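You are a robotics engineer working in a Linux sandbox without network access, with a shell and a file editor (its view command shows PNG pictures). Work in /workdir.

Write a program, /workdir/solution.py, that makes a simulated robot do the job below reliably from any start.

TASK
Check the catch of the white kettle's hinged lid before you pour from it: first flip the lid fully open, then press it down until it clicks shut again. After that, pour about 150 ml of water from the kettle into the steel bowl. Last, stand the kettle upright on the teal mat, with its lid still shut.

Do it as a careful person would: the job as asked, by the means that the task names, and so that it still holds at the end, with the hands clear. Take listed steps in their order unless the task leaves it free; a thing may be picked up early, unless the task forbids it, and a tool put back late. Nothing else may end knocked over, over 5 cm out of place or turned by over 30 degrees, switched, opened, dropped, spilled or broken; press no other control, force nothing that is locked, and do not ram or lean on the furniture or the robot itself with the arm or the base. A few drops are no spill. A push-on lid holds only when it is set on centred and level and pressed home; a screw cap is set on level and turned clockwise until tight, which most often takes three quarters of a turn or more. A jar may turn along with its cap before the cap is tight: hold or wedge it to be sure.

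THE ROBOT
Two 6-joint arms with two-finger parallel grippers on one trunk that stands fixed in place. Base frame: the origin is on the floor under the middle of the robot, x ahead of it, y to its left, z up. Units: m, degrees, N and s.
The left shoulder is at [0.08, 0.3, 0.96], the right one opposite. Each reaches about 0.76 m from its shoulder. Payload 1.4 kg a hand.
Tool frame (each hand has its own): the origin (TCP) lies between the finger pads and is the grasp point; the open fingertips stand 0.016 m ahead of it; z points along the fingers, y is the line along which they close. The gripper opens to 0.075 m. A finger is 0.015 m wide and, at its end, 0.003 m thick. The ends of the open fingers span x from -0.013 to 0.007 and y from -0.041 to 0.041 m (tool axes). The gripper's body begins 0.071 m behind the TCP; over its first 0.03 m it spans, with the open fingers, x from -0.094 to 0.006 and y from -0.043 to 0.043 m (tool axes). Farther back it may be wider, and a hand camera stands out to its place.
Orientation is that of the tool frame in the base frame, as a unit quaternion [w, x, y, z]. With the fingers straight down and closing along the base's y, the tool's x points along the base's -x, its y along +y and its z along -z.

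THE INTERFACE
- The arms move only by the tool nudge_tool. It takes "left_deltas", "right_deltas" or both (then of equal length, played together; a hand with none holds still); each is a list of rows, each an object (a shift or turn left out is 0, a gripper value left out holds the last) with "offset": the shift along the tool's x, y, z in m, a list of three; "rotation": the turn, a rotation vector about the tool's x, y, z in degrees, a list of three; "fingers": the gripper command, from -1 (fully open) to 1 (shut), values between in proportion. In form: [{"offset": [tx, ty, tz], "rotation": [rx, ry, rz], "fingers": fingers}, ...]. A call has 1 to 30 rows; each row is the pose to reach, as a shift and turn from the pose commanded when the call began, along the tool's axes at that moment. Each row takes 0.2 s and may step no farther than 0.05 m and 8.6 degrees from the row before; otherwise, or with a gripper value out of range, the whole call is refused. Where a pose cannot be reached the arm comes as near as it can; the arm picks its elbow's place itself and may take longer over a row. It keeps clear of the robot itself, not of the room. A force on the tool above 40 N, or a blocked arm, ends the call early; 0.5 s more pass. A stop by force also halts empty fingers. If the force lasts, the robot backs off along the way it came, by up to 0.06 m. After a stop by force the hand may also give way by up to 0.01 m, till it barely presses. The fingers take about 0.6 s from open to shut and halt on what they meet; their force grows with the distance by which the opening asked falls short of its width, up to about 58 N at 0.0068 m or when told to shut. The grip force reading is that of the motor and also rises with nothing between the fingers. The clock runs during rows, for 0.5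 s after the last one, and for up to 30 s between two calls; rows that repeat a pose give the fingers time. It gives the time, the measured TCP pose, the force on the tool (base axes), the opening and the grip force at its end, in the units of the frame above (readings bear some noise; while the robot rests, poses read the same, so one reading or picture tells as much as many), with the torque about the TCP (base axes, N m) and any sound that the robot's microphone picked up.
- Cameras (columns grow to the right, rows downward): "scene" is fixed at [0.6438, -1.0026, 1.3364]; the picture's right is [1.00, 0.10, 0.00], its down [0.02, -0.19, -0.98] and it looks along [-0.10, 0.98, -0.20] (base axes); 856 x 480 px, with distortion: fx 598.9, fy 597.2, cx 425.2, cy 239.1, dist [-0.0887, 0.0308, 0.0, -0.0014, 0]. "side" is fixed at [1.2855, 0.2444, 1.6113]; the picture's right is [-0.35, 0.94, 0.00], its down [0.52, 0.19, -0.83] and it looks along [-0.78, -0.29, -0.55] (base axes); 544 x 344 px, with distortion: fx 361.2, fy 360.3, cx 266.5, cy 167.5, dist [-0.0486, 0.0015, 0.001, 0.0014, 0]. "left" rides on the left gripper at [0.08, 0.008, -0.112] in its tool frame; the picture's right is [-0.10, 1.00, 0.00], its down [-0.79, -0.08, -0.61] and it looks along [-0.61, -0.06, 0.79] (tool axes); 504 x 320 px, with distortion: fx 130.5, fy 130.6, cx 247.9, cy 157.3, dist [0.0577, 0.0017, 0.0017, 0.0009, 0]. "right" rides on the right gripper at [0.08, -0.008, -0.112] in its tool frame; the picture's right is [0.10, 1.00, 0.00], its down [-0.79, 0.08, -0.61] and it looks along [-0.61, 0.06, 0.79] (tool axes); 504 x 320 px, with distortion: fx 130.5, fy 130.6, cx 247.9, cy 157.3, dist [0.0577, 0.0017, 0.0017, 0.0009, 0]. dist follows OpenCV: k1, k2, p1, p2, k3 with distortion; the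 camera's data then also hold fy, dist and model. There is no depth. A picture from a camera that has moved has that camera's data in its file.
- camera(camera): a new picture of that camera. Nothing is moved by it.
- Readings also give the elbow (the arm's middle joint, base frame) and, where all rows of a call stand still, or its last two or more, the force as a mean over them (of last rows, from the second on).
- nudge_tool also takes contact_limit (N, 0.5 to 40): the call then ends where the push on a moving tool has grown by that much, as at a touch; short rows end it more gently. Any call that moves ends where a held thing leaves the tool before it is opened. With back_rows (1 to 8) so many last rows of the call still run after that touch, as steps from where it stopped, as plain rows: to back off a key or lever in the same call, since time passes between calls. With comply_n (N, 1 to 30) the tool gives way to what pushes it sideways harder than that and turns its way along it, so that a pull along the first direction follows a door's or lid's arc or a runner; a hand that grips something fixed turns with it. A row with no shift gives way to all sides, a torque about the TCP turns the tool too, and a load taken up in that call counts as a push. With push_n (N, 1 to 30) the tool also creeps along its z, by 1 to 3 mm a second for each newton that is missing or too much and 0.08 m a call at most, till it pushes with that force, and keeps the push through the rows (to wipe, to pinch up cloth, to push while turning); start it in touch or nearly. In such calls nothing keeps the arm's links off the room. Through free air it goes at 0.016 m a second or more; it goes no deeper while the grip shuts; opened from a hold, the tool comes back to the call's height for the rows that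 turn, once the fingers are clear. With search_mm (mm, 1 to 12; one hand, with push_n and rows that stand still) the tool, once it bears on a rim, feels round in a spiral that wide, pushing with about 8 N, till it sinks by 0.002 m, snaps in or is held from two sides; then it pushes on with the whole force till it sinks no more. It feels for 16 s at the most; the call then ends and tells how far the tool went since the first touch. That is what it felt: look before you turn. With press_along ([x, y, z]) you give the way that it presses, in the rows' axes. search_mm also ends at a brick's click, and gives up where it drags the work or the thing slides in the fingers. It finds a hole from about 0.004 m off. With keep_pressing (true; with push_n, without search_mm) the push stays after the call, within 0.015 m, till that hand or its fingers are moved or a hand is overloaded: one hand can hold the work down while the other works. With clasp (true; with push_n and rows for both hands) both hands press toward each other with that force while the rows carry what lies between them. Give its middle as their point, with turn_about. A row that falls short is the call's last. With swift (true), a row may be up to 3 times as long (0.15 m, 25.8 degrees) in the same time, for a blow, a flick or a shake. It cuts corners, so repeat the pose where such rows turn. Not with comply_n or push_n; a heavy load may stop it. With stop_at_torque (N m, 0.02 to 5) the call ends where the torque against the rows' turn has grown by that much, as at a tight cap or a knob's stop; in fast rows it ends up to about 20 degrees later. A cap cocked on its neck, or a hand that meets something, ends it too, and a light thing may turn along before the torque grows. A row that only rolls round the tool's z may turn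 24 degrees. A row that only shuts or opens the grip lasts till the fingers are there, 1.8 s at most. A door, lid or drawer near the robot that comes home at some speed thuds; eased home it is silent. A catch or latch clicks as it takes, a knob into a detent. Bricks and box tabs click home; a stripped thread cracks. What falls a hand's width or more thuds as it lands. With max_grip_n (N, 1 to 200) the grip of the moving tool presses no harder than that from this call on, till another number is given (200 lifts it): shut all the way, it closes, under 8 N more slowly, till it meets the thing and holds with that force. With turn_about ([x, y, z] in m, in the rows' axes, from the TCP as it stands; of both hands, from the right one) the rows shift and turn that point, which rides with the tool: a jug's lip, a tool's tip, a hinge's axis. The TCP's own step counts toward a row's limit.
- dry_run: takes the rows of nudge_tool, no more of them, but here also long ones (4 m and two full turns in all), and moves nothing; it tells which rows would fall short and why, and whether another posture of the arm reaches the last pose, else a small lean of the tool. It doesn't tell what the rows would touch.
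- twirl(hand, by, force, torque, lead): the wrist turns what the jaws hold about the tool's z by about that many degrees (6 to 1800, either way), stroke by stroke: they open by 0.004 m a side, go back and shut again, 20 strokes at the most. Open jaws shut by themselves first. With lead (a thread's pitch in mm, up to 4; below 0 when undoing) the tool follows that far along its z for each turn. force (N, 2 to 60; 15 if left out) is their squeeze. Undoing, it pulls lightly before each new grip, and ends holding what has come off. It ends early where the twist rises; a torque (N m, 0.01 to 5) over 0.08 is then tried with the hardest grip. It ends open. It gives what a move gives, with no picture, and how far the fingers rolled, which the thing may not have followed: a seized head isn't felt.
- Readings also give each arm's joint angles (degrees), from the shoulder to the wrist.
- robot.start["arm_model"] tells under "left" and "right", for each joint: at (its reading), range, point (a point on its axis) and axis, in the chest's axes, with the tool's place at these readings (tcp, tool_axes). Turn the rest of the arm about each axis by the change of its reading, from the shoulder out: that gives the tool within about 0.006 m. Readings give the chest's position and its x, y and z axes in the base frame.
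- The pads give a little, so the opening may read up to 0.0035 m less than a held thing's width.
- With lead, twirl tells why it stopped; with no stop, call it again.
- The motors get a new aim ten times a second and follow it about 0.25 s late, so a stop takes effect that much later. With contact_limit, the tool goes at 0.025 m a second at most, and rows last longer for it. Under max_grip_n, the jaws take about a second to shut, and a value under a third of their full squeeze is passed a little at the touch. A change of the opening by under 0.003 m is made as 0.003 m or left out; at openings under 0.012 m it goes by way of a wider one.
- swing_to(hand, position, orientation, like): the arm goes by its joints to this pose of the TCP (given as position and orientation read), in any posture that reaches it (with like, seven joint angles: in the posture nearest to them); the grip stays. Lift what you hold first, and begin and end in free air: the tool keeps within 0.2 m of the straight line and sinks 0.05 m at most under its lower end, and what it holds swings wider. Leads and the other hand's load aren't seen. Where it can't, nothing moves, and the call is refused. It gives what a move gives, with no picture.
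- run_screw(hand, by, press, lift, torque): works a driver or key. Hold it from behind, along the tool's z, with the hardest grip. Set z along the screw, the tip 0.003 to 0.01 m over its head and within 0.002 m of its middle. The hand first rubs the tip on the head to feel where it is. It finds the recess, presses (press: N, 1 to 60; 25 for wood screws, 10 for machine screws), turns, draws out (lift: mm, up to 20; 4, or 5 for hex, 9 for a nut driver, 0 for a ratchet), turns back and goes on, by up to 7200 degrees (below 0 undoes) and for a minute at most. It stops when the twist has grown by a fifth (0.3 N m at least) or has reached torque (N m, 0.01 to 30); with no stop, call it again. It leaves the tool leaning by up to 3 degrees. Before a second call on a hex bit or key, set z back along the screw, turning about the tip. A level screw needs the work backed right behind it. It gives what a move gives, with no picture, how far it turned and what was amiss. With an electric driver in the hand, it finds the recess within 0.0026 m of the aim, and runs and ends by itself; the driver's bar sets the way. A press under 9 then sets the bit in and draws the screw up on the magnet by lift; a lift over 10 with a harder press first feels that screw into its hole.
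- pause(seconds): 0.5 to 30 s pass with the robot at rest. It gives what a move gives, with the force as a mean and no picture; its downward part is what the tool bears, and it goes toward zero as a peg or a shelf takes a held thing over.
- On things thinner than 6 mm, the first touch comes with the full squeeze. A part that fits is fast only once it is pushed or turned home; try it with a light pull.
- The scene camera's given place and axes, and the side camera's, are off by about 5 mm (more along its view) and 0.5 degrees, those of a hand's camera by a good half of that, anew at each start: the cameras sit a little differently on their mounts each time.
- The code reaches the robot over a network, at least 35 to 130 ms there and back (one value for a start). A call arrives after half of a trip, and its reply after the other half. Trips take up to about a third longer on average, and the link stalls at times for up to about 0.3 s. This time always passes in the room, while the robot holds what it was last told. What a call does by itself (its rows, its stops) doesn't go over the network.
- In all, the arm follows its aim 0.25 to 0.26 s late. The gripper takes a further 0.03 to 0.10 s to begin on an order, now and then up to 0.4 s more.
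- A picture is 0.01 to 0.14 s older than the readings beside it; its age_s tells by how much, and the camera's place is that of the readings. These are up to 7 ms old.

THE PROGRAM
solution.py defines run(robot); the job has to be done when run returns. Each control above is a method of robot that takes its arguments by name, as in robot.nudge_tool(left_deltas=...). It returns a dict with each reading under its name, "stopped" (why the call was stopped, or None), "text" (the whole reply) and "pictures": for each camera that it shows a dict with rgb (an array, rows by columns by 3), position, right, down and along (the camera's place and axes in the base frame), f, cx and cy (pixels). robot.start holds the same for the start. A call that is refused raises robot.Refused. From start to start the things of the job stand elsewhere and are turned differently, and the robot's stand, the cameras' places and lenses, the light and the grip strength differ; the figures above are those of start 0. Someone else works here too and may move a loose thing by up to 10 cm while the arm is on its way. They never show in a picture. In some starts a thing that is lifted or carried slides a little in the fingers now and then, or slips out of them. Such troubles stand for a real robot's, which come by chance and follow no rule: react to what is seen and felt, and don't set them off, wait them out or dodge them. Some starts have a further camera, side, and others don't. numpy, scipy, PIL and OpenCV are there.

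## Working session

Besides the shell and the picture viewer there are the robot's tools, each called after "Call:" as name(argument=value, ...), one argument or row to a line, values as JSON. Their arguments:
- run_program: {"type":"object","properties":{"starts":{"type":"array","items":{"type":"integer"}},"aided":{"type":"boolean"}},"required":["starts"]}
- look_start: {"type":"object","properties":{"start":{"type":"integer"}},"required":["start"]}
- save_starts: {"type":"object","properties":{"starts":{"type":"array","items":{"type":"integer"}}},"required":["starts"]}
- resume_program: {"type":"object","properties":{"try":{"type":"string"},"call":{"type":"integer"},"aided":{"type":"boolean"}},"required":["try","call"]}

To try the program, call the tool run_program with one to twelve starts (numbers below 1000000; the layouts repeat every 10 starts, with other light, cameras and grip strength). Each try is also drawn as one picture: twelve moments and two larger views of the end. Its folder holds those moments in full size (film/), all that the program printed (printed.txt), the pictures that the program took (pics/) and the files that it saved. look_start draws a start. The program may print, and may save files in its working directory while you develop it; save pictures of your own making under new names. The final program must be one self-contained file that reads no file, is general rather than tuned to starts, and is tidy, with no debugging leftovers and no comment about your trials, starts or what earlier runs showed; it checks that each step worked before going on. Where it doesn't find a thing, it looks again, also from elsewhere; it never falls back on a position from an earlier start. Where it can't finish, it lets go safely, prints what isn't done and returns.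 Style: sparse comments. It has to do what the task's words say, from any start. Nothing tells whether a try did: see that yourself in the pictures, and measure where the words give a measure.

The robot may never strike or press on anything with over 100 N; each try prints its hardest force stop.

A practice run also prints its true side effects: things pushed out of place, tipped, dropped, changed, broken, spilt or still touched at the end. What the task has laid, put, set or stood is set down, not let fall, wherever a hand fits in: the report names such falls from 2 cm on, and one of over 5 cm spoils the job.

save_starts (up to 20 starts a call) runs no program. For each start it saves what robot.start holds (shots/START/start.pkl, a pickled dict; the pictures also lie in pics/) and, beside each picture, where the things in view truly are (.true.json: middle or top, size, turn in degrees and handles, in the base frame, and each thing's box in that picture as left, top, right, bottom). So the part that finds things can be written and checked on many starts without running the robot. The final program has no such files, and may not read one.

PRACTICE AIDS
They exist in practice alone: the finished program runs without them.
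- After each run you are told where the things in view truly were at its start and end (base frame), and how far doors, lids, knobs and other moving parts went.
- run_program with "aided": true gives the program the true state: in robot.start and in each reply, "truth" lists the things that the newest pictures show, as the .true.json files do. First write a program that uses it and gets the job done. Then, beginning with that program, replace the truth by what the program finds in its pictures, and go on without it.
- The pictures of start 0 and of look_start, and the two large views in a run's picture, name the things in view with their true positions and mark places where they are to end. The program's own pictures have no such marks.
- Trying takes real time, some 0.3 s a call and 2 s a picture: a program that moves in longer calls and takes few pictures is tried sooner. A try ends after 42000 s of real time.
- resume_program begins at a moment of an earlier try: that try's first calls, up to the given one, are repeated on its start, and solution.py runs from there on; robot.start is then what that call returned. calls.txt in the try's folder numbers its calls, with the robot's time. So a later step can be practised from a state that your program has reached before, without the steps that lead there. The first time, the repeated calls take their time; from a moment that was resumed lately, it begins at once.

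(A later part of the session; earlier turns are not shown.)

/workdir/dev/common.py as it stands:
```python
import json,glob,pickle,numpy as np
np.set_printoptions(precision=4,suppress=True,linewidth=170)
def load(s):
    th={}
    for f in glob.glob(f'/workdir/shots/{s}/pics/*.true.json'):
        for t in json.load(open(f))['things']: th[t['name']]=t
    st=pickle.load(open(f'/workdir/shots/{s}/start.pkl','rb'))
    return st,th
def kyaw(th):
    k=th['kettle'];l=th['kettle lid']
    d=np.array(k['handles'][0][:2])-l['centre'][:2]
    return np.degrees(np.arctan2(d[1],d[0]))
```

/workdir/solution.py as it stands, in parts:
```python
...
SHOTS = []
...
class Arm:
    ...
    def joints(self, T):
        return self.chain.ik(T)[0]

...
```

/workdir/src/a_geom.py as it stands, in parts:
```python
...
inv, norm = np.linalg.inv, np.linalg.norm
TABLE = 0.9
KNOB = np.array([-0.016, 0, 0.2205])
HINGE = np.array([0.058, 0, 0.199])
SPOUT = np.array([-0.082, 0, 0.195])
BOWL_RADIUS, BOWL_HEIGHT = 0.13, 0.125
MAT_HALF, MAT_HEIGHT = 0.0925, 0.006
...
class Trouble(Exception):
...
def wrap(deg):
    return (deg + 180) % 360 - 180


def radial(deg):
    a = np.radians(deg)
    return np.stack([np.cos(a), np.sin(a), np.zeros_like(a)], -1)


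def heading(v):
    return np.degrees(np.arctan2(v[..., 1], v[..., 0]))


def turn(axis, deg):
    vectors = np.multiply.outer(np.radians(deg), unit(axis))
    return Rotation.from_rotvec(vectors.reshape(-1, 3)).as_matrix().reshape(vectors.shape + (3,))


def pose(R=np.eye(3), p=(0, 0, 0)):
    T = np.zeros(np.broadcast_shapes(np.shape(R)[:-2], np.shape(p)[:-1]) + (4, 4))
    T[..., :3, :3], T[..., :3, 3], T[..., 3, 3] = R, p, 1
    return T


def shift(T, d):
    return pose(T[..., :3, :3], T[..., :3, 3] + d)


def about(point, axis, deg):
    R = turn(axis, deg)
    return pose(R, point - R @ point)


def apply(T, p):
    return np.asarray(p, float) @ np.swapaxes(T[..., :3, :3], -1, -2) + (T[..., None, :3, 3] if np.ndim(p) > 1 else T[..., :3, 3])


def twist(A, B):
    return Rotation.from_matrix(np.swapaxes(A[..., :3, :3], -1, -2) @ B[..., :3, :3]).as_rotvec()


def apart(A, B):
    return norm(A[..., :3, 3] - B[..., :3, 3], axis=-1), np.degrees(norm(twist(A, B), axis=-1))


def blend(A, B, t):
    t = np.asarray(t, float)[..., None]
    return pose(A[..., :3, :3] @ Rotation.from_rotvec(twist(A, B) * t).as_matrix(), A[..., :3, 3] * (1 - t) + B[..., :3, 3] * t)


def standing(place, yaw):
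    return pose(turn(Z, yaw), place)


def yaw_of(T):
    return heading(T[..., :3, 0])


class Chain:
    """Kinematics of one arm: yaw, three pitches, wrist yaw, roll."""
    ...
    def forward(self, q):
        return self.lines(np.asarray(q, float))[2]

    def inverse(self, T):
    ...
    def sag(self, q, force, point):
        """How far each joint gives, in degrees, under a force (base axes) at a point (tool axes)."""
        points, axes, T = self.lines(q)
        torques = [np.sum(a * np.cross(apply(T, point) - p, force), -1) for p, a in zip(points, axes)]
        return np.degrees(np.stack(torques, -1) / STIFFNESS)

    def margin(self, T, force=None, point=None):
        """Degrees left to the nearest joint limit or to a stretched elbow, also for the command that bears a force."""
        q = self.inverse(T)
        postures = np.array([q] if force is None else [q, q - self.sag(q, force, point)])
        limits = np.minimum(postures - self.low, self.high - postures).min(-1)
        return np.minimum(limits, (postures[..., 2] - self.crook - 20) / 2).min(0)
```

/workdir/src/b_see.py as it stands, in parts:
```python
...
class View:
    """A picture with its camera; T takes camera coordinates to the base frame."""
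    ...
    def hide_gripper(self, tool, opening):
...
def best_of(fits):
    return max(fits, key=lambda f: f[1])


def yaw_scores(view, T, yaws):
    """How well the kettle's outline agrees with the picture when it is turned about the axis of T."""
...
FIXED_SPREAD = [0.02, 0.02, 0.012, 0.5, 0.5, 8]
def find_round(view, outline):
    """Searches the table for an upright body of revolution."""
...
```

View /tmp/m.png

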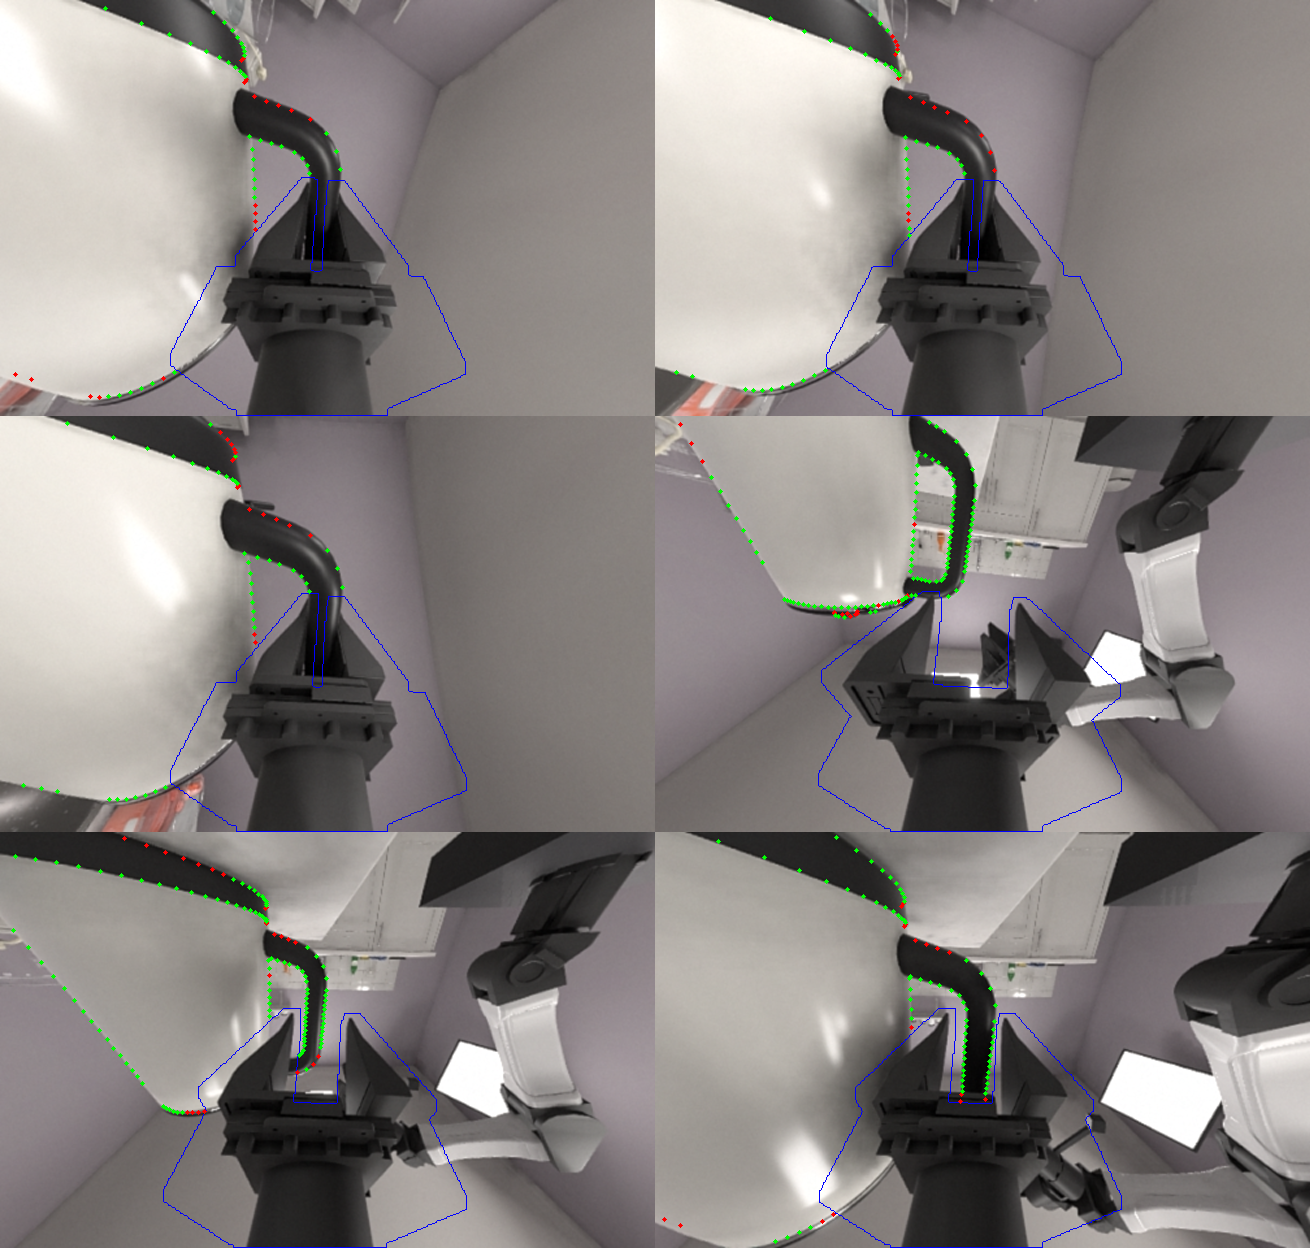

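```bash
cd /workdir/src; cat > c_arm.py <<'EOF'


# ---- moving

class Link:
    """The robot with its newest readings and the sounds heard so far."""

    def __init__(self, robot):
        self.robot, self.reply, self.clicks = robot, robot.start, 0

    def call(self, name, **arguments):
        try:
            self.reply = getattr(self.robot, name)(**arguments)
        except self.robot.Refused as refusal:
            raise Trouble(f"a move was refused ({refusal})") from refusal
        self.clicks += "click" in self.reply["text"].lower()
        return self.reply

    def view(self, camera):
        return View(self.robot.camera(camera=camera)["pictures"][camera])


class Arm:
    """One arm. The goal is where the tool should read; the command leads it by the give of the soft joints."""

    def __init__(self, link, side):
        self.link, self.side = link, side
        self.chain = Chain(link.robot.start, side)
        self.command = self.goal = self.now
        self.bias, self.force, self.point = np.zeros(6), np.zeros(3), np.zeros(3)

    def read(self, name):
        return self.link.reply[f"{self.side}_{name}"]

    @property
    def now(self):
        return pose(Rotation.from_quat(np.roll(self.read("orientation"), -1)).as_matrix(), self.read("position"))

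    @property
    def opening(self):
        return self.read("finger_gap")

    def load(self, point):
        """The weight at a point of the tool that explains the wrist's sag, friction and all."""
        q = self.chain.inverse(self.now)
        return (q - self.chain.inverse(self.command))[3] / self.chain.sag(q, -Z, point)[3]

    def aim(self, T, force, point, extra=0):
        q = self.chain.inverse(T)
        q = q - self.chain.sag(q, force, point) + self.bias + extra
        return self.chain.forward(np.clip(q, self.chain.low + 0.3, self.chain.high - 0.3))

    def check(self, reply):
        if reply["stopped"] or "out of reach" in reply["text"]:
            self.command = self.goal = self.now
            self.bias, self.force = np.zeros(6), np.zeros(3)
            raise Trouble(f"the {self.side} arm was stopped ({reply['stopped'] or 'out of reach'})")

    def rows(self, poses, fingers=None, **options):
        for first in range(0, len(poses), 30):
            part = np.array(poses[first:first + 30])
            rows = [{"offset": offset.tolist(), "rotation": np.degrees(rotation).tolist(), **({} if fingers is None else {"fingers": fingers})}
                    for offset, rotation in zip(apply(inv(self.command), part[:, :3, 3]), twist(self.command, part))]
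            reply = self.link.call("nudge_tool", **{self.side + "_deltas": rows}, **options)
            self.command = part[-1]
            self.check(reply)

    def hop(self, T):
        reply = self.link.call("swing_to", hand=self.side, position=T[:3, 3].tolist(), like=np.insert(self.chain.inverse(T), 2, 0).tolist(),
                               orientation=np.roll(Rotation.from_matrix(T[:3, :3]).as_quat(), 1).tolist())
        self.command = T
        self.check(reply)

    def way(self, targets, by_joints=False):
        stops, t = [self.goal, *targets], np.linspace(0, 1, 21)[1:]
        if by_joints:
            q = self.chain.inverse(np.array(stops))
            return self.chain.forward(np.concatenate([a + np.outer(t, b - a) for a, b in zip(q, q[1:])]))
        return np.concatenate([blend(A, B, t) for A, B in zip(stops, stops[1:])])

    def go(self, *targets, force=None, point=None, by_joints=False, step=0.03, fingers=None):
        """Moves through the targets while the force borne changes evenly to the one given."""
        force = self.force if force is None else force
        self.point = self.point if point is None else point
        way = self.way(targets, by_joints)
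        forces = self.force + np.outer(np.linspace(0, 1, len(way) + 1)[1:], force - self.force)
        aims = np.concatenate([[self.command], self.aim(way, forces, self.point)])
        distance, angle = apart(aims[:-1], aims[1:])
        length = np.r_[0, np.cumsum(np.maximum(distance, angle / 200) / step + 1e-9)]
        at = np.interp(np.linspace(0, length[-1], int(np.ceil(length[-1])) + 1)[1:], length, np.arange(len(length)))
        k = np.minimum(at.astype(int), len(length) - 2)
        poses = blend(aims[k], aims[k + 1], at - k)
        self.goal, self.force = way[-1], force
        # Rows that end with a large lead count as blocked, so a loaded arm goes in short swings.
        if np.abs(self.chain.inverse(self.goal) - self.chain.inverse(poses[-1])).max() < 6 and step < 0.04:
            self.rows(poses, fingers)
        else:
            for T in poses:
                self.hop(T)

    def settle(self, target, tolerance=0.002, **options):
        self.go(target, **options)
        for _ in range(4):
            distance, angle = apart(self.goal, self.now)
            if distance < tolerance and angle < 700 * tolerance:
                break
            error = self.chain.inverse(self.goal) - self.chain.inverse(self.now)
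            self.bias = np.clip(self.bias + 0.8 * error, -4, 4)
            self.go(self.goal)

    def grip(self, fingers, **options):
        self.rows([self.command] * 2, fingers, **options)

    def relax(self):
        """Stays where the hand is and stops pushing."""
        self.bias = np.zeros(6)
        self.go(self.now, force=np.zeros(3))

    def view(self):
        view = self.link.view(self.side)
        view.hide_gripper(self.now, self.opening)
        return view


HAND = np.array([(-0.005, 0, -0.005, 0.03), (-0.025, 0, -0.05, 0.045), (-0.044, 0, -0.09, 0.06), (-0.044, 0, -0.166, 0.05),
                 (0.03, 0, -0.115, 0.025), (0.075, 0, -0.115, 0.03)])
BODY = np.array([(*(r * e + z * Z), 0) for e in radial(np.arange(0, 360, 30)) for r, z in ((0.08, 0), (0.07, 0.1), (0.06, 0.2))]
                + [(*SPOUT, 0), (0.055, -0.095, 0.02, 0.015), (0.125, 0, 0.04, 0.012)])


def clearance(T, balls, place, radius, height):
    """The distance from balls (middle, radius) that ride on T to an upright cylinder."""
    P = apply(T, balls[:, :3]) - place
    return np.min(np.hypot(np.maximum(norm(P[..., :2], axis=-1) - radius, 0), np.maximum(P[..., 2] - height, 0)) - balls[:, 3], -1)
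EOF
cat > d_job.py <<'EOF'


# ---- the job

def grasp(lean, azimuth, place):
    """The tool coming from this azimuth, leaning down, with its camera below."""
    return pose(turn(Z, azimuth) @ turn(Y, -90 - lean) @ turn(Z, 180), place)


def knob_grasp(lean, azimuth=0, lid=0):
    return grasp(lean, azimuth, apply(about(HINGE, Y, lid), KNOB)) @ pose(p=(0.002, 0, -0.008))


def handle_grasp(side):
    """From the side, with one finger through the handle, and the way back out."""
    out = Y if side == "right" else -Y
    T = pose(turn(Y, -3.9), (0.1263, 0, 0.085)) @ grasp(15, heading(out), -0.028 * out) @ pose(p=(-0.002, 0, -0.016))
    return T, out


def mass_centre(tilt):
    return np.array([np.interp(tilt, [0, 90], [0.012, 0.004]), 0, np.interp(tilt, [0, 70, 95], [0.06, 0.075, 0.09])])


def pouring(bowl, azimuth, tilt):
    """The kettle tilted toward the azimuth, its spout well inside the bowl's rim and its body clear of it."""
    inside, t = 0.08, np.radians(np.maximum(tilt, 1))
    height = np.maximum(np.minimum(inside / np.tan(t) + 0.04, 0.195 * np.cos(t) + 0.045), 0.05)
    spout = bowl - (BOWL_RADIUS - inside) * radial(azimuth) + np.multiply.outer(BOWL_HEIGHT + height, Z)
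    return pose(turn(Z, azimuth + 180) @ turn(Y, -tilt), spout) @ pose(p=-SPOUT)


def around(place, reach, yaws):
    steps = np.arange(-reach, reach + 0.001, 0.02)
    return np.array([standing(place + (x, y, 0), yaws) for x in steps for y in steps if np.hypot(x, y) <= reach + 0.001]).reshape(-1, 4, 4)


def retry(action, recover, times=3):
    for left in reversed(range(times)):
        try:
            return action()
        except Trouble:
            if not left:
                raise
            recover()


HAND_SPREAD = [0.015, 0.015, 0.015, 3, 3, 4]
NUDGES = np.array([(0, 0, 0)] + [(x, y, z) for x in (-1, 1) for y in (-1, 1) for z in (-1, 1)]) * 0.011
HALF_OPEN = -0.3


class Job:
    def __init__(self, robot):
        self.link = Link(robot)
        self.left, self.right = Arm(self.link, "left"), Arm(self.link, "right")
        self.fixed = [name for name in ("scene", "side") if name in robot.start["pictures"]]
        self.level = {}
        self.kettle = self.bowl = self.mat = self.home = None
        self.holder = self.held = None  # the arm on the handle, and its tool in the kettle's frame
        self.weight = 10
        self.exits = {}  # for a hand at the kettle: its way out

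    # -- finding

    def fixed_views(self):
        views = []
        for name in self.fixed:
            view = self.link.view(name)
            if name not in self.level:  # the bowl's apparent size tells how far the camera's pitch is off
                T, score = find_round(view, bowl_outline)
                self.level[name] = np.clip(T[2, 3] - TABLE, -0.025, 0.025) if score > 0.45 else 0
            view.T[2, 3] -= self.level[name]
            views.append(view)
        return views

    def find(self, name, finder, views=None):
        """Gives the place on the table and the views and poses that agree on it."""
        free = [arm for arm in (self.left, self.right) if arm is not self.holder and arm not in self.exits]
        for yaw in (None, -50, 5, 35):
            if yaw is not None:
                for arm in free:
                    self.rest(arm, yaw if arm is free[0] else -50)
                views = self.fixed_views() + [arm.view() for arm in free]
            found = [(view, *finder(view)) for view in views or self.fixed_views()]
            _, best, top = max(found, key=lambda f: f[2])
            if top > 0.36:
                found = [f for f in found if f[2] > 0.36 and apart(f[1], best)[0] < 0.05]
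                place = np.average([T[:3, 3] for _, T, _ in found], 0, [score ** 2 for _, _, score in found])
                return np.r_[place[:2], TABLE], found
        raise Trouble(f"the {name} is not to be seen")

    def find_kettle(self, views=None):
        place, found = self.find("kettle", lambda view: find_round(view, round_outline), views)
        yaws = np.arange(0, 360, 5)
        self.kettle = standing(place, yaws[np.argmax(sum(yaw_scores(view, T, yaws) for view, T, _ in found))])

    def find_bowl(self, views=None):
        self.bowl = self.find("bowl", lambda view: find_round(view, bowl_outline), views)[0]

    def find_mat(self, views=None):
        self.mat = self.find("mat", find_mat, views)[0] + MAT_HEIGHT * Z

    def survey(self):
        views = self.fixed_views()
        self.find_bowl(views)
        self.find_kettle(views)
        self.find_mat(views)

    def sight(self, arm, K, wide=False, any_yaw=False):
        """The kettle's pose as this hand's camera sees it, that is with the hand's own errors."""
        view = arm.view()
        T, score = fit(view, kettle_outline, K, HAND_SPREAD, (6, 4, 3, 3, 3))
        if wide or score < 0.55:
            T, score = best_of([(T, score)] + [fit(view, kettle_outline, K, HAND_SPREAD, (12, 8, 6, 4, 3, 3), d) for d in NUDGES])
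        if any_yaw:
            yaws = yaw_of(T) + np.arange(0, 360, 5)
            turned = K @ standing((0, 0, 0), yaws[np.argmax(yaw_scores(view, T, yaws))] - yaw_of(K))
            T, score = best_of([(T, score)] + [fit(view, kettle_outline, turned, HAND_SPREAD, (12, 8, 6, 4, 3, 3), d) for d in NUDGES])
        if score < 0.42:
            raise Trouble(f"the {arm.side} hand has lost sight of the kettle")
        return T

    # -- going to and from the kettle

    def room(self, T, balls=HAND):
        return clearance(T, balls, self.bowl, BOWL_RADIUS, BOWL_HEIGHT)

    def travel(self, arm, target):
        """A free move, over the top where the direct way passes near the kettle or the bowl."""
        options = []
        for rise in (0, 0.06, 0.12):
            q = arm.chain.inverse(np.array([arm.goal, target]))
            middle = q.mean(0) - rise * np.array([0, 200, 0, 0, 0, 0])
            way = arm.way([arm.chain.forward(middle), target], True)[4:-4]
            free = min(self.room(way).min(), clearance(way, HAND, self.kettle[:3, 3], 0.1, 0.225).min()) if self.kettle is not None else 1
            options.append((min(free, 0.04) - 0.01 * rise, middle))
        arm.go(arm.chain.forward(max(options, key=lambda o: o[0])[1]), target, by_joints=True, step=0.038)

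    def rest(self, arm, yaw=-25):
        arm.bias = np.zeros(6)
        self.travel(arm, arm.chain.forward([yaw, -30, 85, 65, 90, 0]))

    def close_in(self, arm, K, hold, offsets):
        """Goes to a grasp in stages, with a look after each."""
        for offset in offsets:
            self.exits[arm] = [K @ shift(hold, d) for d in offsets[-2::-1]]
            arm.settle(K @ shift(hold, offset), 0.002 + 0.02 * norm(offset), fingers=HALF_OPEN)
            K, before = self.sight(arm, K), K
            if apart(K @ hold, before @ hold)[0] > 0.03:
                raise Trouble("the kettle has moved")
        if apart(arm.now, K @ hold)[0] > 0.003:
            arm.settle(K @ hold)
        return K

    def withdraw(self, arm):
        if arm in self.exits:
            arm.relax()
            arm.grip(HALF_OPEN, max_grip_n=200)
            if arm is self.holder:
                self.holder = None
            arm.go(*self.exits.pop(arm), step=0.025)

    def start_over(self, *arms):
        for arm in arms:
            self.withdraw(arm)
            self.rest(arm)
        self.survey()

    def hover(self):
        """Brings the left camera over the kettle."""
        arm, place = self.left, self.kettle[:3, 3]
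        azimuth = heading(arm.chain.base - place)
        spots = np.array([standing(place, azimuth) @ shift(knob_grasp(30), (back, 0, 0.06)) for back in np.arange(0.06, 0.25, 0.02)])
        self.travel(arm, spots[np.argmax(np.minimum(arm.chain.margin(spots), 8))])
        return self.sight(arm, self.kettle, True, True)

    def take_knob(self, K, lean, azimuth):
        arm, hold = self.left, knob_grasp(lean, azimuth)
        arm.go(K @ shift(hold, 0.04 * Z), by_joints=True, fingers=HALF_OPEN)
        K = self.close_in(arm, self.sight(arm, K), hold, [0.035 * Z, 0.012 * Z, 0 * Z])
        arm.grip(1, max_grip_n=200)
        if not 0.016 < arm.opening < 0.028:
            raise Trouble("the knob is not between the fingers")
        return self.sight(arm, K)

    def take_handle(self, arm):
        hold, out = handle_grasp(arm.side)
        start = 0.09 * out + (0.02, 0, 0.1)
        self.travel(arm, self.kettle @ shift(hold, start))
        K = self.sight(arm, self.kettle, True)
        K = self.close_in(arm, K, hold, [start, 0.08 * out + 0.015 * Z, 0.045 * out + 0.004 * Z, 0 * Z][1:])
        self.exits[arm].append(K @ shift(hold, start))
        arm.grip(1, max_grip_n=200)
        self.holder, self.held = arm, inv(K) @ arm.now
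        self.look_at_grip()
        self.home = arm.now @ inv(self.held)

    def look_at_grip(self):
        arm = self.holder
        if not 0.014 < arm.opening < 0.03:
            raise Trouble("the handle is not between the fingers")
        K, view = arm.now @ inv(self.held), arm.view()
        spread, pivot = [0.004, 0.004, 0.015, 5, 5, 8], self.held[:3, 3]
        T, score = fit(view, kettle_outline, K, spread, (8, 6, 4, 3, 3, 3), pivot=pivot)
        if score < 0.5:
            T, score = best_of([fit(view, kettle_outline, K @ about(pivot, X, a), spread, (16, 12, 8, 6, 4, 3, 3), d * Z, pivot)
                                for a in (-8, 0, 8) for d in (-0.03, -0.015, 0, 0.015)])
        if score < 0.35:
            raise Trouble("the kettle has slipped in the fingers")
        self.held = inv(T) @ arm.now

    # -- turning the kettle's handle toward the robot

    def handle_margin(self, arm, K):
        """Degrees to spare for taking and lifting a kettle that stands so; a hand near the bowl counts against it."""
        hold, out = handle_grasp(arm.side)
        before, centre = K @ shift(hold, 0.08 * out + 0.015 * Z), apply(inv(hold), mass_centre(0))
        return np.min([arm.chain.margin(before), arm.chain.margin(K @ shift(hold, 0.05 * Z), -self.weight * Z, centre),
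                       200 * (np.min([self.room(before), self.room(K @ hold), self.room(K, BODY)], 0) - 0.02)], 0)

    def working_margin(self, K):
        hold = handle_grasp("right")[0]
        knob = [self.left.chain.margin(K @ knob_grasp(45), -25 * Z, np.zeros(3)), self.left.chain.margin(K @ shift(knob_grasp(45), 0.035 * Z))]
        raised = self.right.chain.margin(self.raised(K) @ hold, -self.weight * Z, apply(inv(hold), mass_centre(0)))
        return np.min([self.handle_margin(self.right, K), 2 * np.min(knob, 0), raised + 3], 0)

    def raised(self, K):
        return shift(K, 0.165 * Z + 0.04 * radial(heading(self.right.chain.base - K[..., :3, 3])))

    def plan_stroke(self, K):
        """Lean and azimuth of the grasp, and the turn and shift of the next stroke."""
        chain, place, yaw = self.left.chain, K[:3, 3], yaw_of(K)
        spots = around(place, 0.12, np.arange(140, 191, 5))
        target = spots[np.argmax(np.minimum(self.working_margin(spots), 15) - 50 * norm(spots[:, :3, 3] - place, axis=1))]
        avoid = heading(self.bowl - place) if norm(self.bowl - place) < 0.29 else 30
        wanted, way = (yaw_of(target) - avoid) % 360 - (yaw - avoid) % 360, target[:3, 3] - place
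        if abs(wanted) < min(norm(way) / 0.0012, 40):  # the kettle slides easily only while it turns
            wanted = 60 if wanted >= 0 else -60
        way = way * min(1, 0.0006 * min(abs(wanted), 80) / (norm(way) + 1e-6))
        facing, azimuths, options = heading(chain.base - place), np.arange(-60, 61, 5), []
        for lean in range(45, 19, -5):
            first, last = [np.minimum(*[chain.margin(standing(p + up, facing + azimuths) @ knob_grasp(lean)) for up in (0, 0.04 * Z)]) > 4
                           for p in (place, place + way)]
            first &= (lean > 42) | (np.abs(wrap(facing + azimuths - yaw)) > 32)  # keeps the camera off the handle
            for a in azimuths[first] if last.any() else []:
                sweep = np.clip(wanted, azimuths[last][0] - a, azimuths[last][-1] - a)
                options.append((abs(wanted - sweep) + 1.2 * (45 - lean) + 0.1 * abs(a + sweep / 2), lean, facing + a - yaw, sweep))
        if not options:
            raise Trouble("the knob is out of reach")
        return (*min(options)[1:], way)

    def face_handle(self):
        arm, K = self.left, self.hover()
        for _ in range(7):
            place, _ = self.find("kettle", lambda view: fit(view, round_outline, pose(p=np.r_[K[:2, 3], TABLE]), FIXED_SPREAD, (12, 8, 6, 4, 3, 2)))
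            self.kettle = standing(place, yaw_of(K))
            if self.working_margin(self.kettle) > 6:
                return K
            lean, azimuth, sweep, way = self.plan_stroke(self.kettle)
            K = self.take_knob(K, lean, azimuth)
            hold = inv(K) @ arm.goal
            stroke = [shift(K @ standing((0, 0, 0), sweep * t), way * t) for t in np.linspace(0, 1, 9)[1:]]
            self.exits[arm] = [shift(stroke[-1] @ hold, 0.04 * Z)]
            arm.go(*[T @ hold for T in stroke], step=0.018)
            self.withdraw(arm)
            K = self.sight(arm, stroke[-1], True, True)
        raise Trouble("the handle won't come round")

    # -- the lid

    def lid_angle(self, K, knob):
        arm = apply(inv(K) @ self.left.now, knob) - HINGE
        return np.degrees(np.arctan2(arm[2], -arm[0]) - np.arctan2(*((KNOB - HINGE)[[2, 0]] * [1, -1])))

    def pull_catch(self, K):
        """Pulls the knob up harder and harder while the other hand holds the kettle down."""
        left, right = self.left, self.right
        at_knob = apply(inv(self.held), KNOB)
        for pull in range(4, 36, 2):
            height = left.now[2, 3] - apply(right.now, at_knob)[2]
            right.go(right.goal, force=max(pull - 4, 0) * Z, point=at_knob)
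            left.go(left.goal, force=-pull * Z, point=np.zeros(3))
            if left.opening < 0.006:
                break
            if left.now[2, 3] - apply(right.now, at_knob)[2] - height > 0.015:
                right.go(right.goal, force=0 * Z, step=0.06)
                return
        right.go(right.goal, force=0 * Z, step=0.06)
        raise Trouble("the catch hasn't let go")

    def swing_lid(self, K, knob, to):
        angles = np.linspace(self.lid_angle(K, knob), to, 8)[1:]
        offset = KNOB - apply(knob_grasp(45), knob)
        self.left.go(*[K @ shift(knob_grasp(np.interp(a, [0, 82], [45, 25]), 0, a), offset) for a in angles], force=0 * Z, step=0.012)

    def press_lid(self):
        arm, clicks = self.left, self.link.clicks
        for push in range(4, 37, 4):
            arm.go(arm.goal, force=push * Z, point=np.zeros(3))
            if self.link.clicks > clicks:
                break
        arm.go(arm.goal, force=0 * Z)
        return self.link.clicks > clicks

    def check_lid(self):
        left = self.left
        K = self.face_handle()
        left.go(K @ shift(knob_grasp(35), (0.03, 0, 0.05)), by_joints=True)
        self.take_handle(self.right)
        K = self.take_knob(self.sight(left, K, True), 45, 0)
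        knob = apply(inv(left.now) @ K, KNOB)
        self.pull_catch(K)
        self.swing_lid(K, knob, 92)
        self.link.call("pause", seconds=1)
        opened = self.lid_angle(K, knob) > 76 and left.opening > 0.006
        clicks = self.link.clicks
        self.swing_lid(K, knob, 0)
        shut = self.link.clicks > clicks or self.press_lid()
        if not (opened and shut):
            raise Trouble("the lid hasn't clicked shut" if opened else "the lid hasn't opened fully")
        self.withdraw(left)
        self.rest(left)

    # -- carrying

    def carry(self, *poses, tilt=0, step=0.045):
        self.holder.go(*[K @ self.held for K in poses], force=-self.weight * Z, point=apply(inv(self.held), mass_centre(tilt)), step=step)

    def lift(self):
        arm = self.holder
        self.home = arm.now @ inv(self.held)
        arm.bias = np.zeros(6)
        arm.go(arm.now, force=-0.75 * self.weight * Z, point=apply(inv(self.held), mass_centre(0)), step=0.04)
        for _ in range(4):
            self.carry(shift(self.home, 0.05 * Z), step=0.025)
            self.weight, before = np.clip(arm.load(arm.point), 5, 16), self.weight
            if abs(self.weight - before) < 1:
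                break
        self.look_at_grip()
        if (arm.now @ inv(self.held))[2, 3] < self.home[2, 3] + 0.015:
            raise Trouble("the kettle hasn't come up")

    def set_down(self, K):
        arm = self.holder
        self.carry(shift(K, 0.05 * Z))
        self.look_at_grip()
        self.carry(shift(K, 0.025 * Z), step=0.015)
        arm.go(K @ self.held, force=-0.7 * self.weight * Z, step=0.015)
        arm.go(arm.goal, force=0 * Z)
        self.look_at_grip()
        self.home = arm.now @ inv(self.held)
        hold, out = handle_grasp(arm.side)
        self.exits[arm] = [shift(arm.now, K[:3, :3] @ d) for d in (0.045 * out + 0.004 * Z, 0.08 * out + 0.015 * Z, 0.09 * out + (0.02, 0, 0.1))]

    # -- pouring

    def weigh(self, first, second, tilt):
        """Rocks the wrist up at one pose and down at the next, so that its friction cancels."""
        arm, loads = self.holder, []
        arm.point = apply(inv(self.held), mass_centre(tilt))
        for K, rock in ((first, 2), (second, -2)):
            arm.goal, arm.force = K @ self.planned, -self.weight * Z
            arm.hop(arm.aim(arm.goal, arm.force, arm.point, rock * np.eye(6)[3]))
            loads.append(arm.load(arm.point))
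        return np.mean(loads)

    def plan_pour(self):
        tilts, azimuths = np.array([0, 45, 70, 85, 106]), np.arange(-100, -19, 5)
        centre = apply(inv(self.held), mass_centre(70))
        margins = [self.right.chain.margin(pouring(self.bowl, a, tilts) @ self.held, -self.weight * Z, centre).min() for a in azimuths]
        return azimuths[np.argmax(margins)]

    def pour(self):
        self.find_bowl()
        spot = self.kettle
        self.lift()
        azimuth = self.plan_pour()
        at = lambda tilt: pouring(self.bowl, azimuth, tilt)
        self.carry(self.raised(spot), at(0))
        self.look_at_grip()
        self.carry(at(20), at(45), tilt=45)
        self.look_at_grip()
        self.dose(at)
        self.carry(at(45), tilt=45)
        self.look_at_grip()
        self.carry(at(20), self.raised(spot))

    # -- putting it on the mat

    def plan_stand(self, arm):
        spots = standing(self.mat, np.arange(130, 260, 5))
        margins = self.handle_margin(arm, spots)
        return spots[np.argmax(margins)], margins.max()

    def hand_over(self):
        place = self.kettle[:3, 3]
        spots = around(place, 0.08, np.arange(180, 226, 5))
        margins = np.minimum(self.handle_margin(self.left, spots), self.handle_margin(self.right, spots))
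        self.kettle = spots[np.argmax(np.minimum(margins, 12) - 30 * norm(spots[:, :3, 3] - place, axis=1))]
        self.set_down(self.kettle)
        self.withdraw(self.right)
        self.rest(self.right)

    def stand_on_mat(self):
        self.find_mat()
        if self.plan_stand(self.right)[1] < 4:
            self.hand_over()
            self.find_kettle()
            retry(lambda: self.take_handle(self.left), lambda: self.start_over(self.left))
            self.lift()
        arm = self.holder
        target = self.plan_stand(arm)[0]
        for _ in range(3):
            self.set_down(target)
            views = self.fixed_views()
            self.find_mat(views)
            self.find_kettle(views)
            miss = (self.mat - self.kettle[:3, 3]) * [1, 1, 0]
            if norm(miss) < 0.018:
                break
            target = shift(target, miss)
            self.lift()
        self.withdraw(arm)
        self.rest(arm)

    def prepare(self):
        for arm in (self.left, self.right):
            self.rest(arm)
        self.survey()


def run(robot):
    job = Job(robot)
    job.prepare()
    job.check_lid()
    job.pour()
    job.stand_on_mat()
EOF
cat > x_log.py <<'EOF'


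# ======== dev only
import time, pickle, sys, traceback
np.set_printoptions(precision=4, suppress=True, linewidth=200)
T0 = time.time(); SHOTS = []; TRUTH = {}
def f(v, n=3): return np.array2string(np.asarray(v, float), precision=n, floatmode='fixed', suppress_small=True)
def tstr():
    s = ''
    if 'kettle lid' in TRUTH: s += f" lid {TRUTH['kettle lid']['now']} {TRUTH['kettle lid']['centre']}"
    if 'kettle' in TRUTH: k = TRUTH['kettle']; s += f" yaw {k['yaw']} tilt {k['tilt']} foot {k['foot_top_z'][0]}"
    return s
def say(link, *a): print(f"[{link.reply['time_s']:6.1f} {time.time()-T0:5.0f} #{getattr(link,'n',0)}]", *a, flush=True)
_call = Link.call
def call(self, name, **kw):
    r = _call(self, name, **kw); self.n = getattr(self, 'n', 0) + 1
    ex = [l for l in r['text'].split('\n') if l and not l.startswith(('left_', 'right_', 'time_s', 'chest', 'left joints', 'right joints', 'stops so far'))]
    if ex: say(self, '>>', name, ex)
    return r
Link.call = call
def view(self, camera):
    r = self.robot.camera(camera=camera); self.n = getattr(self, 'n', 0) + 1
    TRUTH.clear(); TRUTH.update({t['name']: t for t in r.get('truth') or []}); self.last = dict(camera=camera, n=self.n, truth=r.get('truth'))
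    return View(r['pictures'][camera])
Link.view = view
_fit = fit; BEST = [0]
def fit(*a, **k):
    r = _fit(*a, **k); BEST[0] = max(BEST[0], r[1]); return r
def wrapm(cls, name, after):
    old = getattr(cls, name)
    def new(self, *a, **k):
        BEST[0] = 0
        try: r = old(self, *a, **k)
        except Trouble as e:
            say(self.link, 'TROUBLE in', name, e, 'best', round(BEST[0], 2), tstr()); raise
        after(self, r, *a, **k); return r
    setattr(cls, name, new)
def keep(self, arm, K, prior, tag):
    SHOTS.append(dict(self.link.last, tool=arm.now, gap=arm.opening, K=K, prior=prior, tag=tag)); pickle.dump(SHOTS, open('shots.pkl', 'wb'))
def a_sight(self, T, arm, K, *a, **k):
    keep(self, arm, T, K, 'sight'); rel = inv(T) @ arm.now
    say(self.link, '  sight', arm.side[0], round(BEST[0], 2), 'K', f(T[:3, 3]), 'yaw', round(yaw_of(T)), 'up', f(T[:2, 2], 2), 'tool', f(rel[:3, 3]), tstr())
wrapm(Job, 'sight', a_sight)
def a_grip(self, r):
    arm = self.holder; K = arm.now @ inv(self.held); keep(self, arm, K, K, 'grip')
    say(self.link, '  grip', arm.side[0], round(BEST[0], 2), arm.opening, 'held', f(self.held[:3, 3]), f(self.held[:3, 2], 2), 'com', f(apply(inv(self.held), [0.008, 0, 0.08]), 4), 'K', f(K[:3, 3]), 'up', f(K[:3, 2], 2), 'W', round(self.weight, 2), tstr())
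wrapm(Job, 'look_at_grip', a_grip)
wrapm(Job, 'find', lambda self, r, name, *a: say(self.link, 'find', name, f(r[0]), [round(x[2], 2) for x in r[1]], tstr() if name == 'kettle' else ''))
wrapm(Job, 'find_kettle', lambda self, r, *a: say(self.link, '   yaw', round(yaw_of(self.kettle))))
wrapm(Job, 'plan_stroke', lambda self, r, K: say(self.link, 'stroke', r, 'margin', self.working_margin(K)))
wrapm(Job, 'plan_pour', lambda self, r: say(self.link, 'pour az', r))
wrapm(Job, 'plan_stand', lambda self, r, arm: say(self.link, 'stand', arm.side, round(yaw_of(r[0])), round(r[1], 1)))
def peek(self, tag):
    self.link.view('scene'); L, R = self.left, self.right
    say(self.link, tag, 'gaps', L.opening, R.opening, 'errL', f((L.now - L.goal)[:3, 3] * 1000, 0), 'errR', f((R.now - R.goal)[:3, 3] * 1000, 0), 'F', f(L.force, 0), f(R.force, 0), tstr())
wrapm(Job, 'pull_catch', lambda self, r, K: peek(self, 'popped'))
wrapm(Job, 'swing_lid', lambda self, r, K, knob, to: peek(self, f'swung {to} est {self.lid_angle(K, knob):.1f}'))
wrapm(Job, 'press_lid', lambda self, r: peek(self, f'pressed {r}'))
for _n in ('take_knob', 'take_handle', 'lift', 'set_down', 'withdraw', 'hand_over', 'check_lid', 'pour', 'stand_on_mat'):
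    wrapm(Job, _n, lambda self, r, *a, _n=_n: say(self.link, '==', _n, 'gaps', self.left.opening, self.right.opening))
_go = Arm.go
def go(self, *t, **k):
    _go(self, *t, **k)
    if k.get('force') is not None and len(t) == 1 and not k.get('step', 0) == 0.045:
        q = self.chain.inverse(self.now)
        say(self.link, '     go', self.side[0], 'F', round(self.force[2], 1), 'at', f(self.now[:3, 3], 4), 'err', f((self.now - self.goal)[:3, 3] * 1000, 0), 'lag', f(q - self.chain.inverse(self.command), 1), self.opening)
Arm.go = go
EOF
cat > x_dry.py <<'EOF'
def dose(self, at):
    self.planned = self.held
    say(self.link, 'weigh', f([self.weigh(at(45), at(45), 45) for i in range(6)], 2)); self.look_at_grip()
Job.dose = dose
EOF
cat > mk.sh <<'EOF'
#!/bin/bash
cd /workdir/src; cat a_geom.py b_see.py c_arm.py d_job.py "$@" > ../solution.py; python3 -m py_compile ../solution.py
EOF
chmod +x mk.sh; ./mk.sh x_log.py x_dry.py; cat > ../dev/t_job.py <<'EOF'
import sys; sys.path.insert(0,'/workdir/dev')
for f in ('a_geom.py','b_see.py','c_arm.py','d_job.py'): exec(open('/workdir/src/'+f).read())
from common import *
import time
class Fake:
    class Refused(Exception): pass
    def __init__(s,st): s.start=st
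    def camera(s,camera): return s.start
for s in [0,1,2,3,4,5,6,7,8,9,10,13,19]:
    st,th=load(s); j=Job(Fake(st)); t0=time.time(); j.survey(); t1=time.time()
    print(s,np.round((j.kettle[:2,3]-th['kettle lid']['centre'][:2])*1000),round(wrap(yaw_of(j.kettle)-kyaw(th))),np.round((j.bowl[:2]-th['steel mixing bowl']['centre'][:2])*1000),np.round((j.mat[:2]-th['silicone mat']['centre'][:2])*1000),round(t1-t0,1))
    K=j.kettle
    for i in range(6):
        m=j.working_margin(K)
        if m>6: break
        lean,az,sw,way=j.plan_stroke(K); print('    m',round(m,1),'yaw',round(yaw_of(K)),lean,round(wrap(az)),round(sw),way); K=standing(K[:3,3]+way,yaw_of(K)+sw)
    j.kettle=K; j.held=handle_grasp('right')[0]; az=j.plan_pour()
    c=apply(inv(j.held),mass_centre(70)); mp=j.right.chain.margin(pouring(j.bowl,az,np.array([0,45,70,85,106]))@j.held,-10*Z,c)
    j.right.goal=shift(K,0.05*Z)@j.held; way=j.right.way([j.raised(K)@j.held]+[pouring(j.bowl,az,t)@j.held for t in (0,20,45,70,100,45,20)]+[j.raised(K)@j.held])
    spots=around(K[:3,3],0.08,np.arange(180,226,5)); mg=np.minimum(j.handle_margin(j.left,spots),j.handle_margin(j.right,spots)); i=np.argmax(np.minimum(mg,12)-30*norm(spots[:,:3,3]-K[:3,3],axis=1))
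    print('   final',K[:2,3],round(yaw_of(K)),round(m,1),'pour',az,mp.round(),'way margin',j.right.chain.margin(way,-10*Z,c).min().round(),'room',j.room(way).min().round(3),j.room(way@inv(j.held),BODY).min().round(3),
      '| stand',[(round(yaw_of(j.plan_stand(a)[0])),round(j.plan_stand(a)[1],1)) for a in (j.right,j.left)],'over',spots[i][:2,3],round(yaw_of(spots[i])),mg[i].round(1),round(time.time()-t1,1))
EOF
cd ../dev; python3 t_job.py
```

```text
0 [-14.  -5.] 3 [-9. -1.] [-10.  -1.] 5.3
    m -170.0 yaw 0 30 -149 -110 [0. 0. 0.]
    m -96.6 yaw -110 30 -44 -105 [0. 0. 0.]
   final [0.4531 0.129 ] 145 16.5 pour -100 [ 6. 12. 21. 26.  5.] way margin -11.0 room 0.152 0.022 | stand [(-170, np.float64(-11.4)), (-150, np.float64(4.6))] over [0.3931 0.089 ] 180 13.1 0.1
1 [-4.  9.] 0 [1. 4.] [-1.  2.] 4.7
    m -168.3 yaw -45 30 -97 -110 [0. 0. 0.]
    m -20.0 yaw -155 35 -32 -55 [0. 0. 0.]
   final [0.4681 0.1729] 150 16.5 pour -95 [ 7. 12. 21. 26.  4.] way margin -11.0 room 0.152 0.022 | stand [(145, np.float64(1.7)), (-160, np.float64(11.9))] over [0.4281 0.2329] -155 10.6 0.1
2 [-0.  5.] -2 [1. 2.] [1. 2.] 4.4
   final [0.4838 0.2465] 180 10.4 pour -75 [10. 12. 18. 22.  3.] way margin -9.0 room 0.152 0.022 | stand [(-165, np.float64(-11.5)), (-160, np.float64(13.9))] over [0.4238 0.2665] -150 6.7 0.0
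3 [14. -4.] 3 [ 6. -8.] [ 2. -3.] 4.3
   final [0.462  0.1479] 170 16.3 pour -85 [ 2.  6. 14. 18.  3.] way margin -11.0 room 0.152 0.022 | stand [(-170, np.float64(-11.4)), (-150, np.float64(2.2))] over [0.462  0.1479] -170 13.0 0.0
4 [-5.  5.] 0 [-3. -1.] [-2. -0.] 4.6
    m -102.6 yaw -110 20 -53 -100 [-0.0399  0.0266  0.    ]
    m 1.7 yaw 150 35 33 -60 [-0.02  0.02  0.  ]
    m -35.1 yaw 90 40 33 50 [0. 0. 0.]
   final [0.4284 0.0728] 140 15.5 pour -100 [18. 19. 25. 26.  3.] way margin 8.0 room 0.152 0.022 | stand [(130, np.float64(13.1)), (-155, np.float64(2.4))] over [0.4284 0.0728] 180 13.0 0.2
5 [-0. -5.] 2 [-1. -2.] [1. 0.] 4.9
    m -20.0 yaw 105 45 31 30 [0. 0. 0.]
   final [0.4388 0.0898] 135 13.1 pour -95 [10. 16. 24. 26.  5.] way margin -5.0 room 0.152 0.022 | stand [(130, np.float64(-2.5)), (-155, np.float64(2.9))] over [0.3588 0.0898] 180 10.4 0.1
6 [-7.  2.] 0 [-5. -4.] [ 0. -6.] 4.6
    m -98.2 yaw -90 25 -49 -110 [-0.0455 -0.0152  0.    ]
   final [0.4908 0.2135] 160 12.4 pour -100 [10. 15. 24. 26.  5.] way margin -6.0 room 0.152 0.022 | stand [(-165, np.float64(-11.4)), (-140, np.float64(8.5))] over [0.4508 0.2335] -155 12.9 0.1
7 [0. 2.] 3 [ 4. -2.] [ 4. -2.] 4.4
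    m -114.6 yaw -100 25 -38 -120 [0. 0. 0.]
   final [0.4244 0.1803] 140 16.2 pour -95 [11. 16. 24. 26.  5.] way margin -4.0 room 0.152 0.022 | stand [(-165, np.float64(-11.4)), (-145, np.float64(17.1))] over [0.4244 0.2603] -150 10.4 0.1
8 [-0. -4.] 2 [ 3. -9.] [ 2. -8.] 4.4
    m -100.6 yaw -95 40 -53 -85 [0. 0. 0.]
   final [0.4588 0.2433] -180 14.7 pour -80 [ 5.  8. 16. 20.  3.] way margin -11.0 room 0.152 0.022 | stand [(-160, np.float64(-11.4)), (-135, np.float64(15.4))] over [0.4188 0.2633] -150 11.1 0.1
9 [5. 4.] 0 [7. 1.] [3. 0.] 4.5
    m -27.3 yaw -150 35 -36 -60 [-0.039  0.     0.   ]
   final [0.4658 0.1692] 150 17.1 pour -65 [6. 4. 7. 9. 1.] way margin -11.0 room 0.152 0.022 | stand [(-160, np.float64(-11.4)), (-155, np.float64(18.6))] over [0.4658 0.1692] -165 13.2 0.1
10 [-2. -7.] 3 [ 3. -6.] [ 4. -6.] 4.6
    m -168.9 yaw 0 25 -148 -115 [-0.02  0.    0.  ]
    m -88.2 yaw -115 35 -39 -100 [0. 0. 0.]
   final [0.4455 0.127 ] 145 18.9 pour -100 [ 4. 11. 20. 26.  4.] way margin -11.0 room 0.152 0.022 | stand [(-175, np.float64(-11.5)), (-150, np.float64(-2.1))] over [0.4055 0.147 ] -170 12.3 0.1
13 [6. 3.] -2 [-0. -0.] [1. 1.] 4.7
   final [0.4544 0.1549] 165 20.9 pour -85 [ 2.  6. 14. 19.  3.] way margin -11.0 room 0.152 0.022 | stand [(-170, np.float64(-11.4)), (-150, np.float64(3.1))] over [0.4544 0.1549] -170 13.1 0.0
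19 [3. 3.] 0 [ 2. -1.] [0. 1.] 4.7
    m -27.3 yaw -150 40 -37 -40 [-0.0191  0.0191  0.    ]
   final [0.4838 0.1874] 170 13.7 pour -65 [ 8.  6.  9. 10.  1.] way margin -11.0 room 0.152 0.022 | stand [(-160, np.float64(-11.4)), (-155, np.float64(19.3))] over [0.4838 0.1874] -165 13.0 0.1
```

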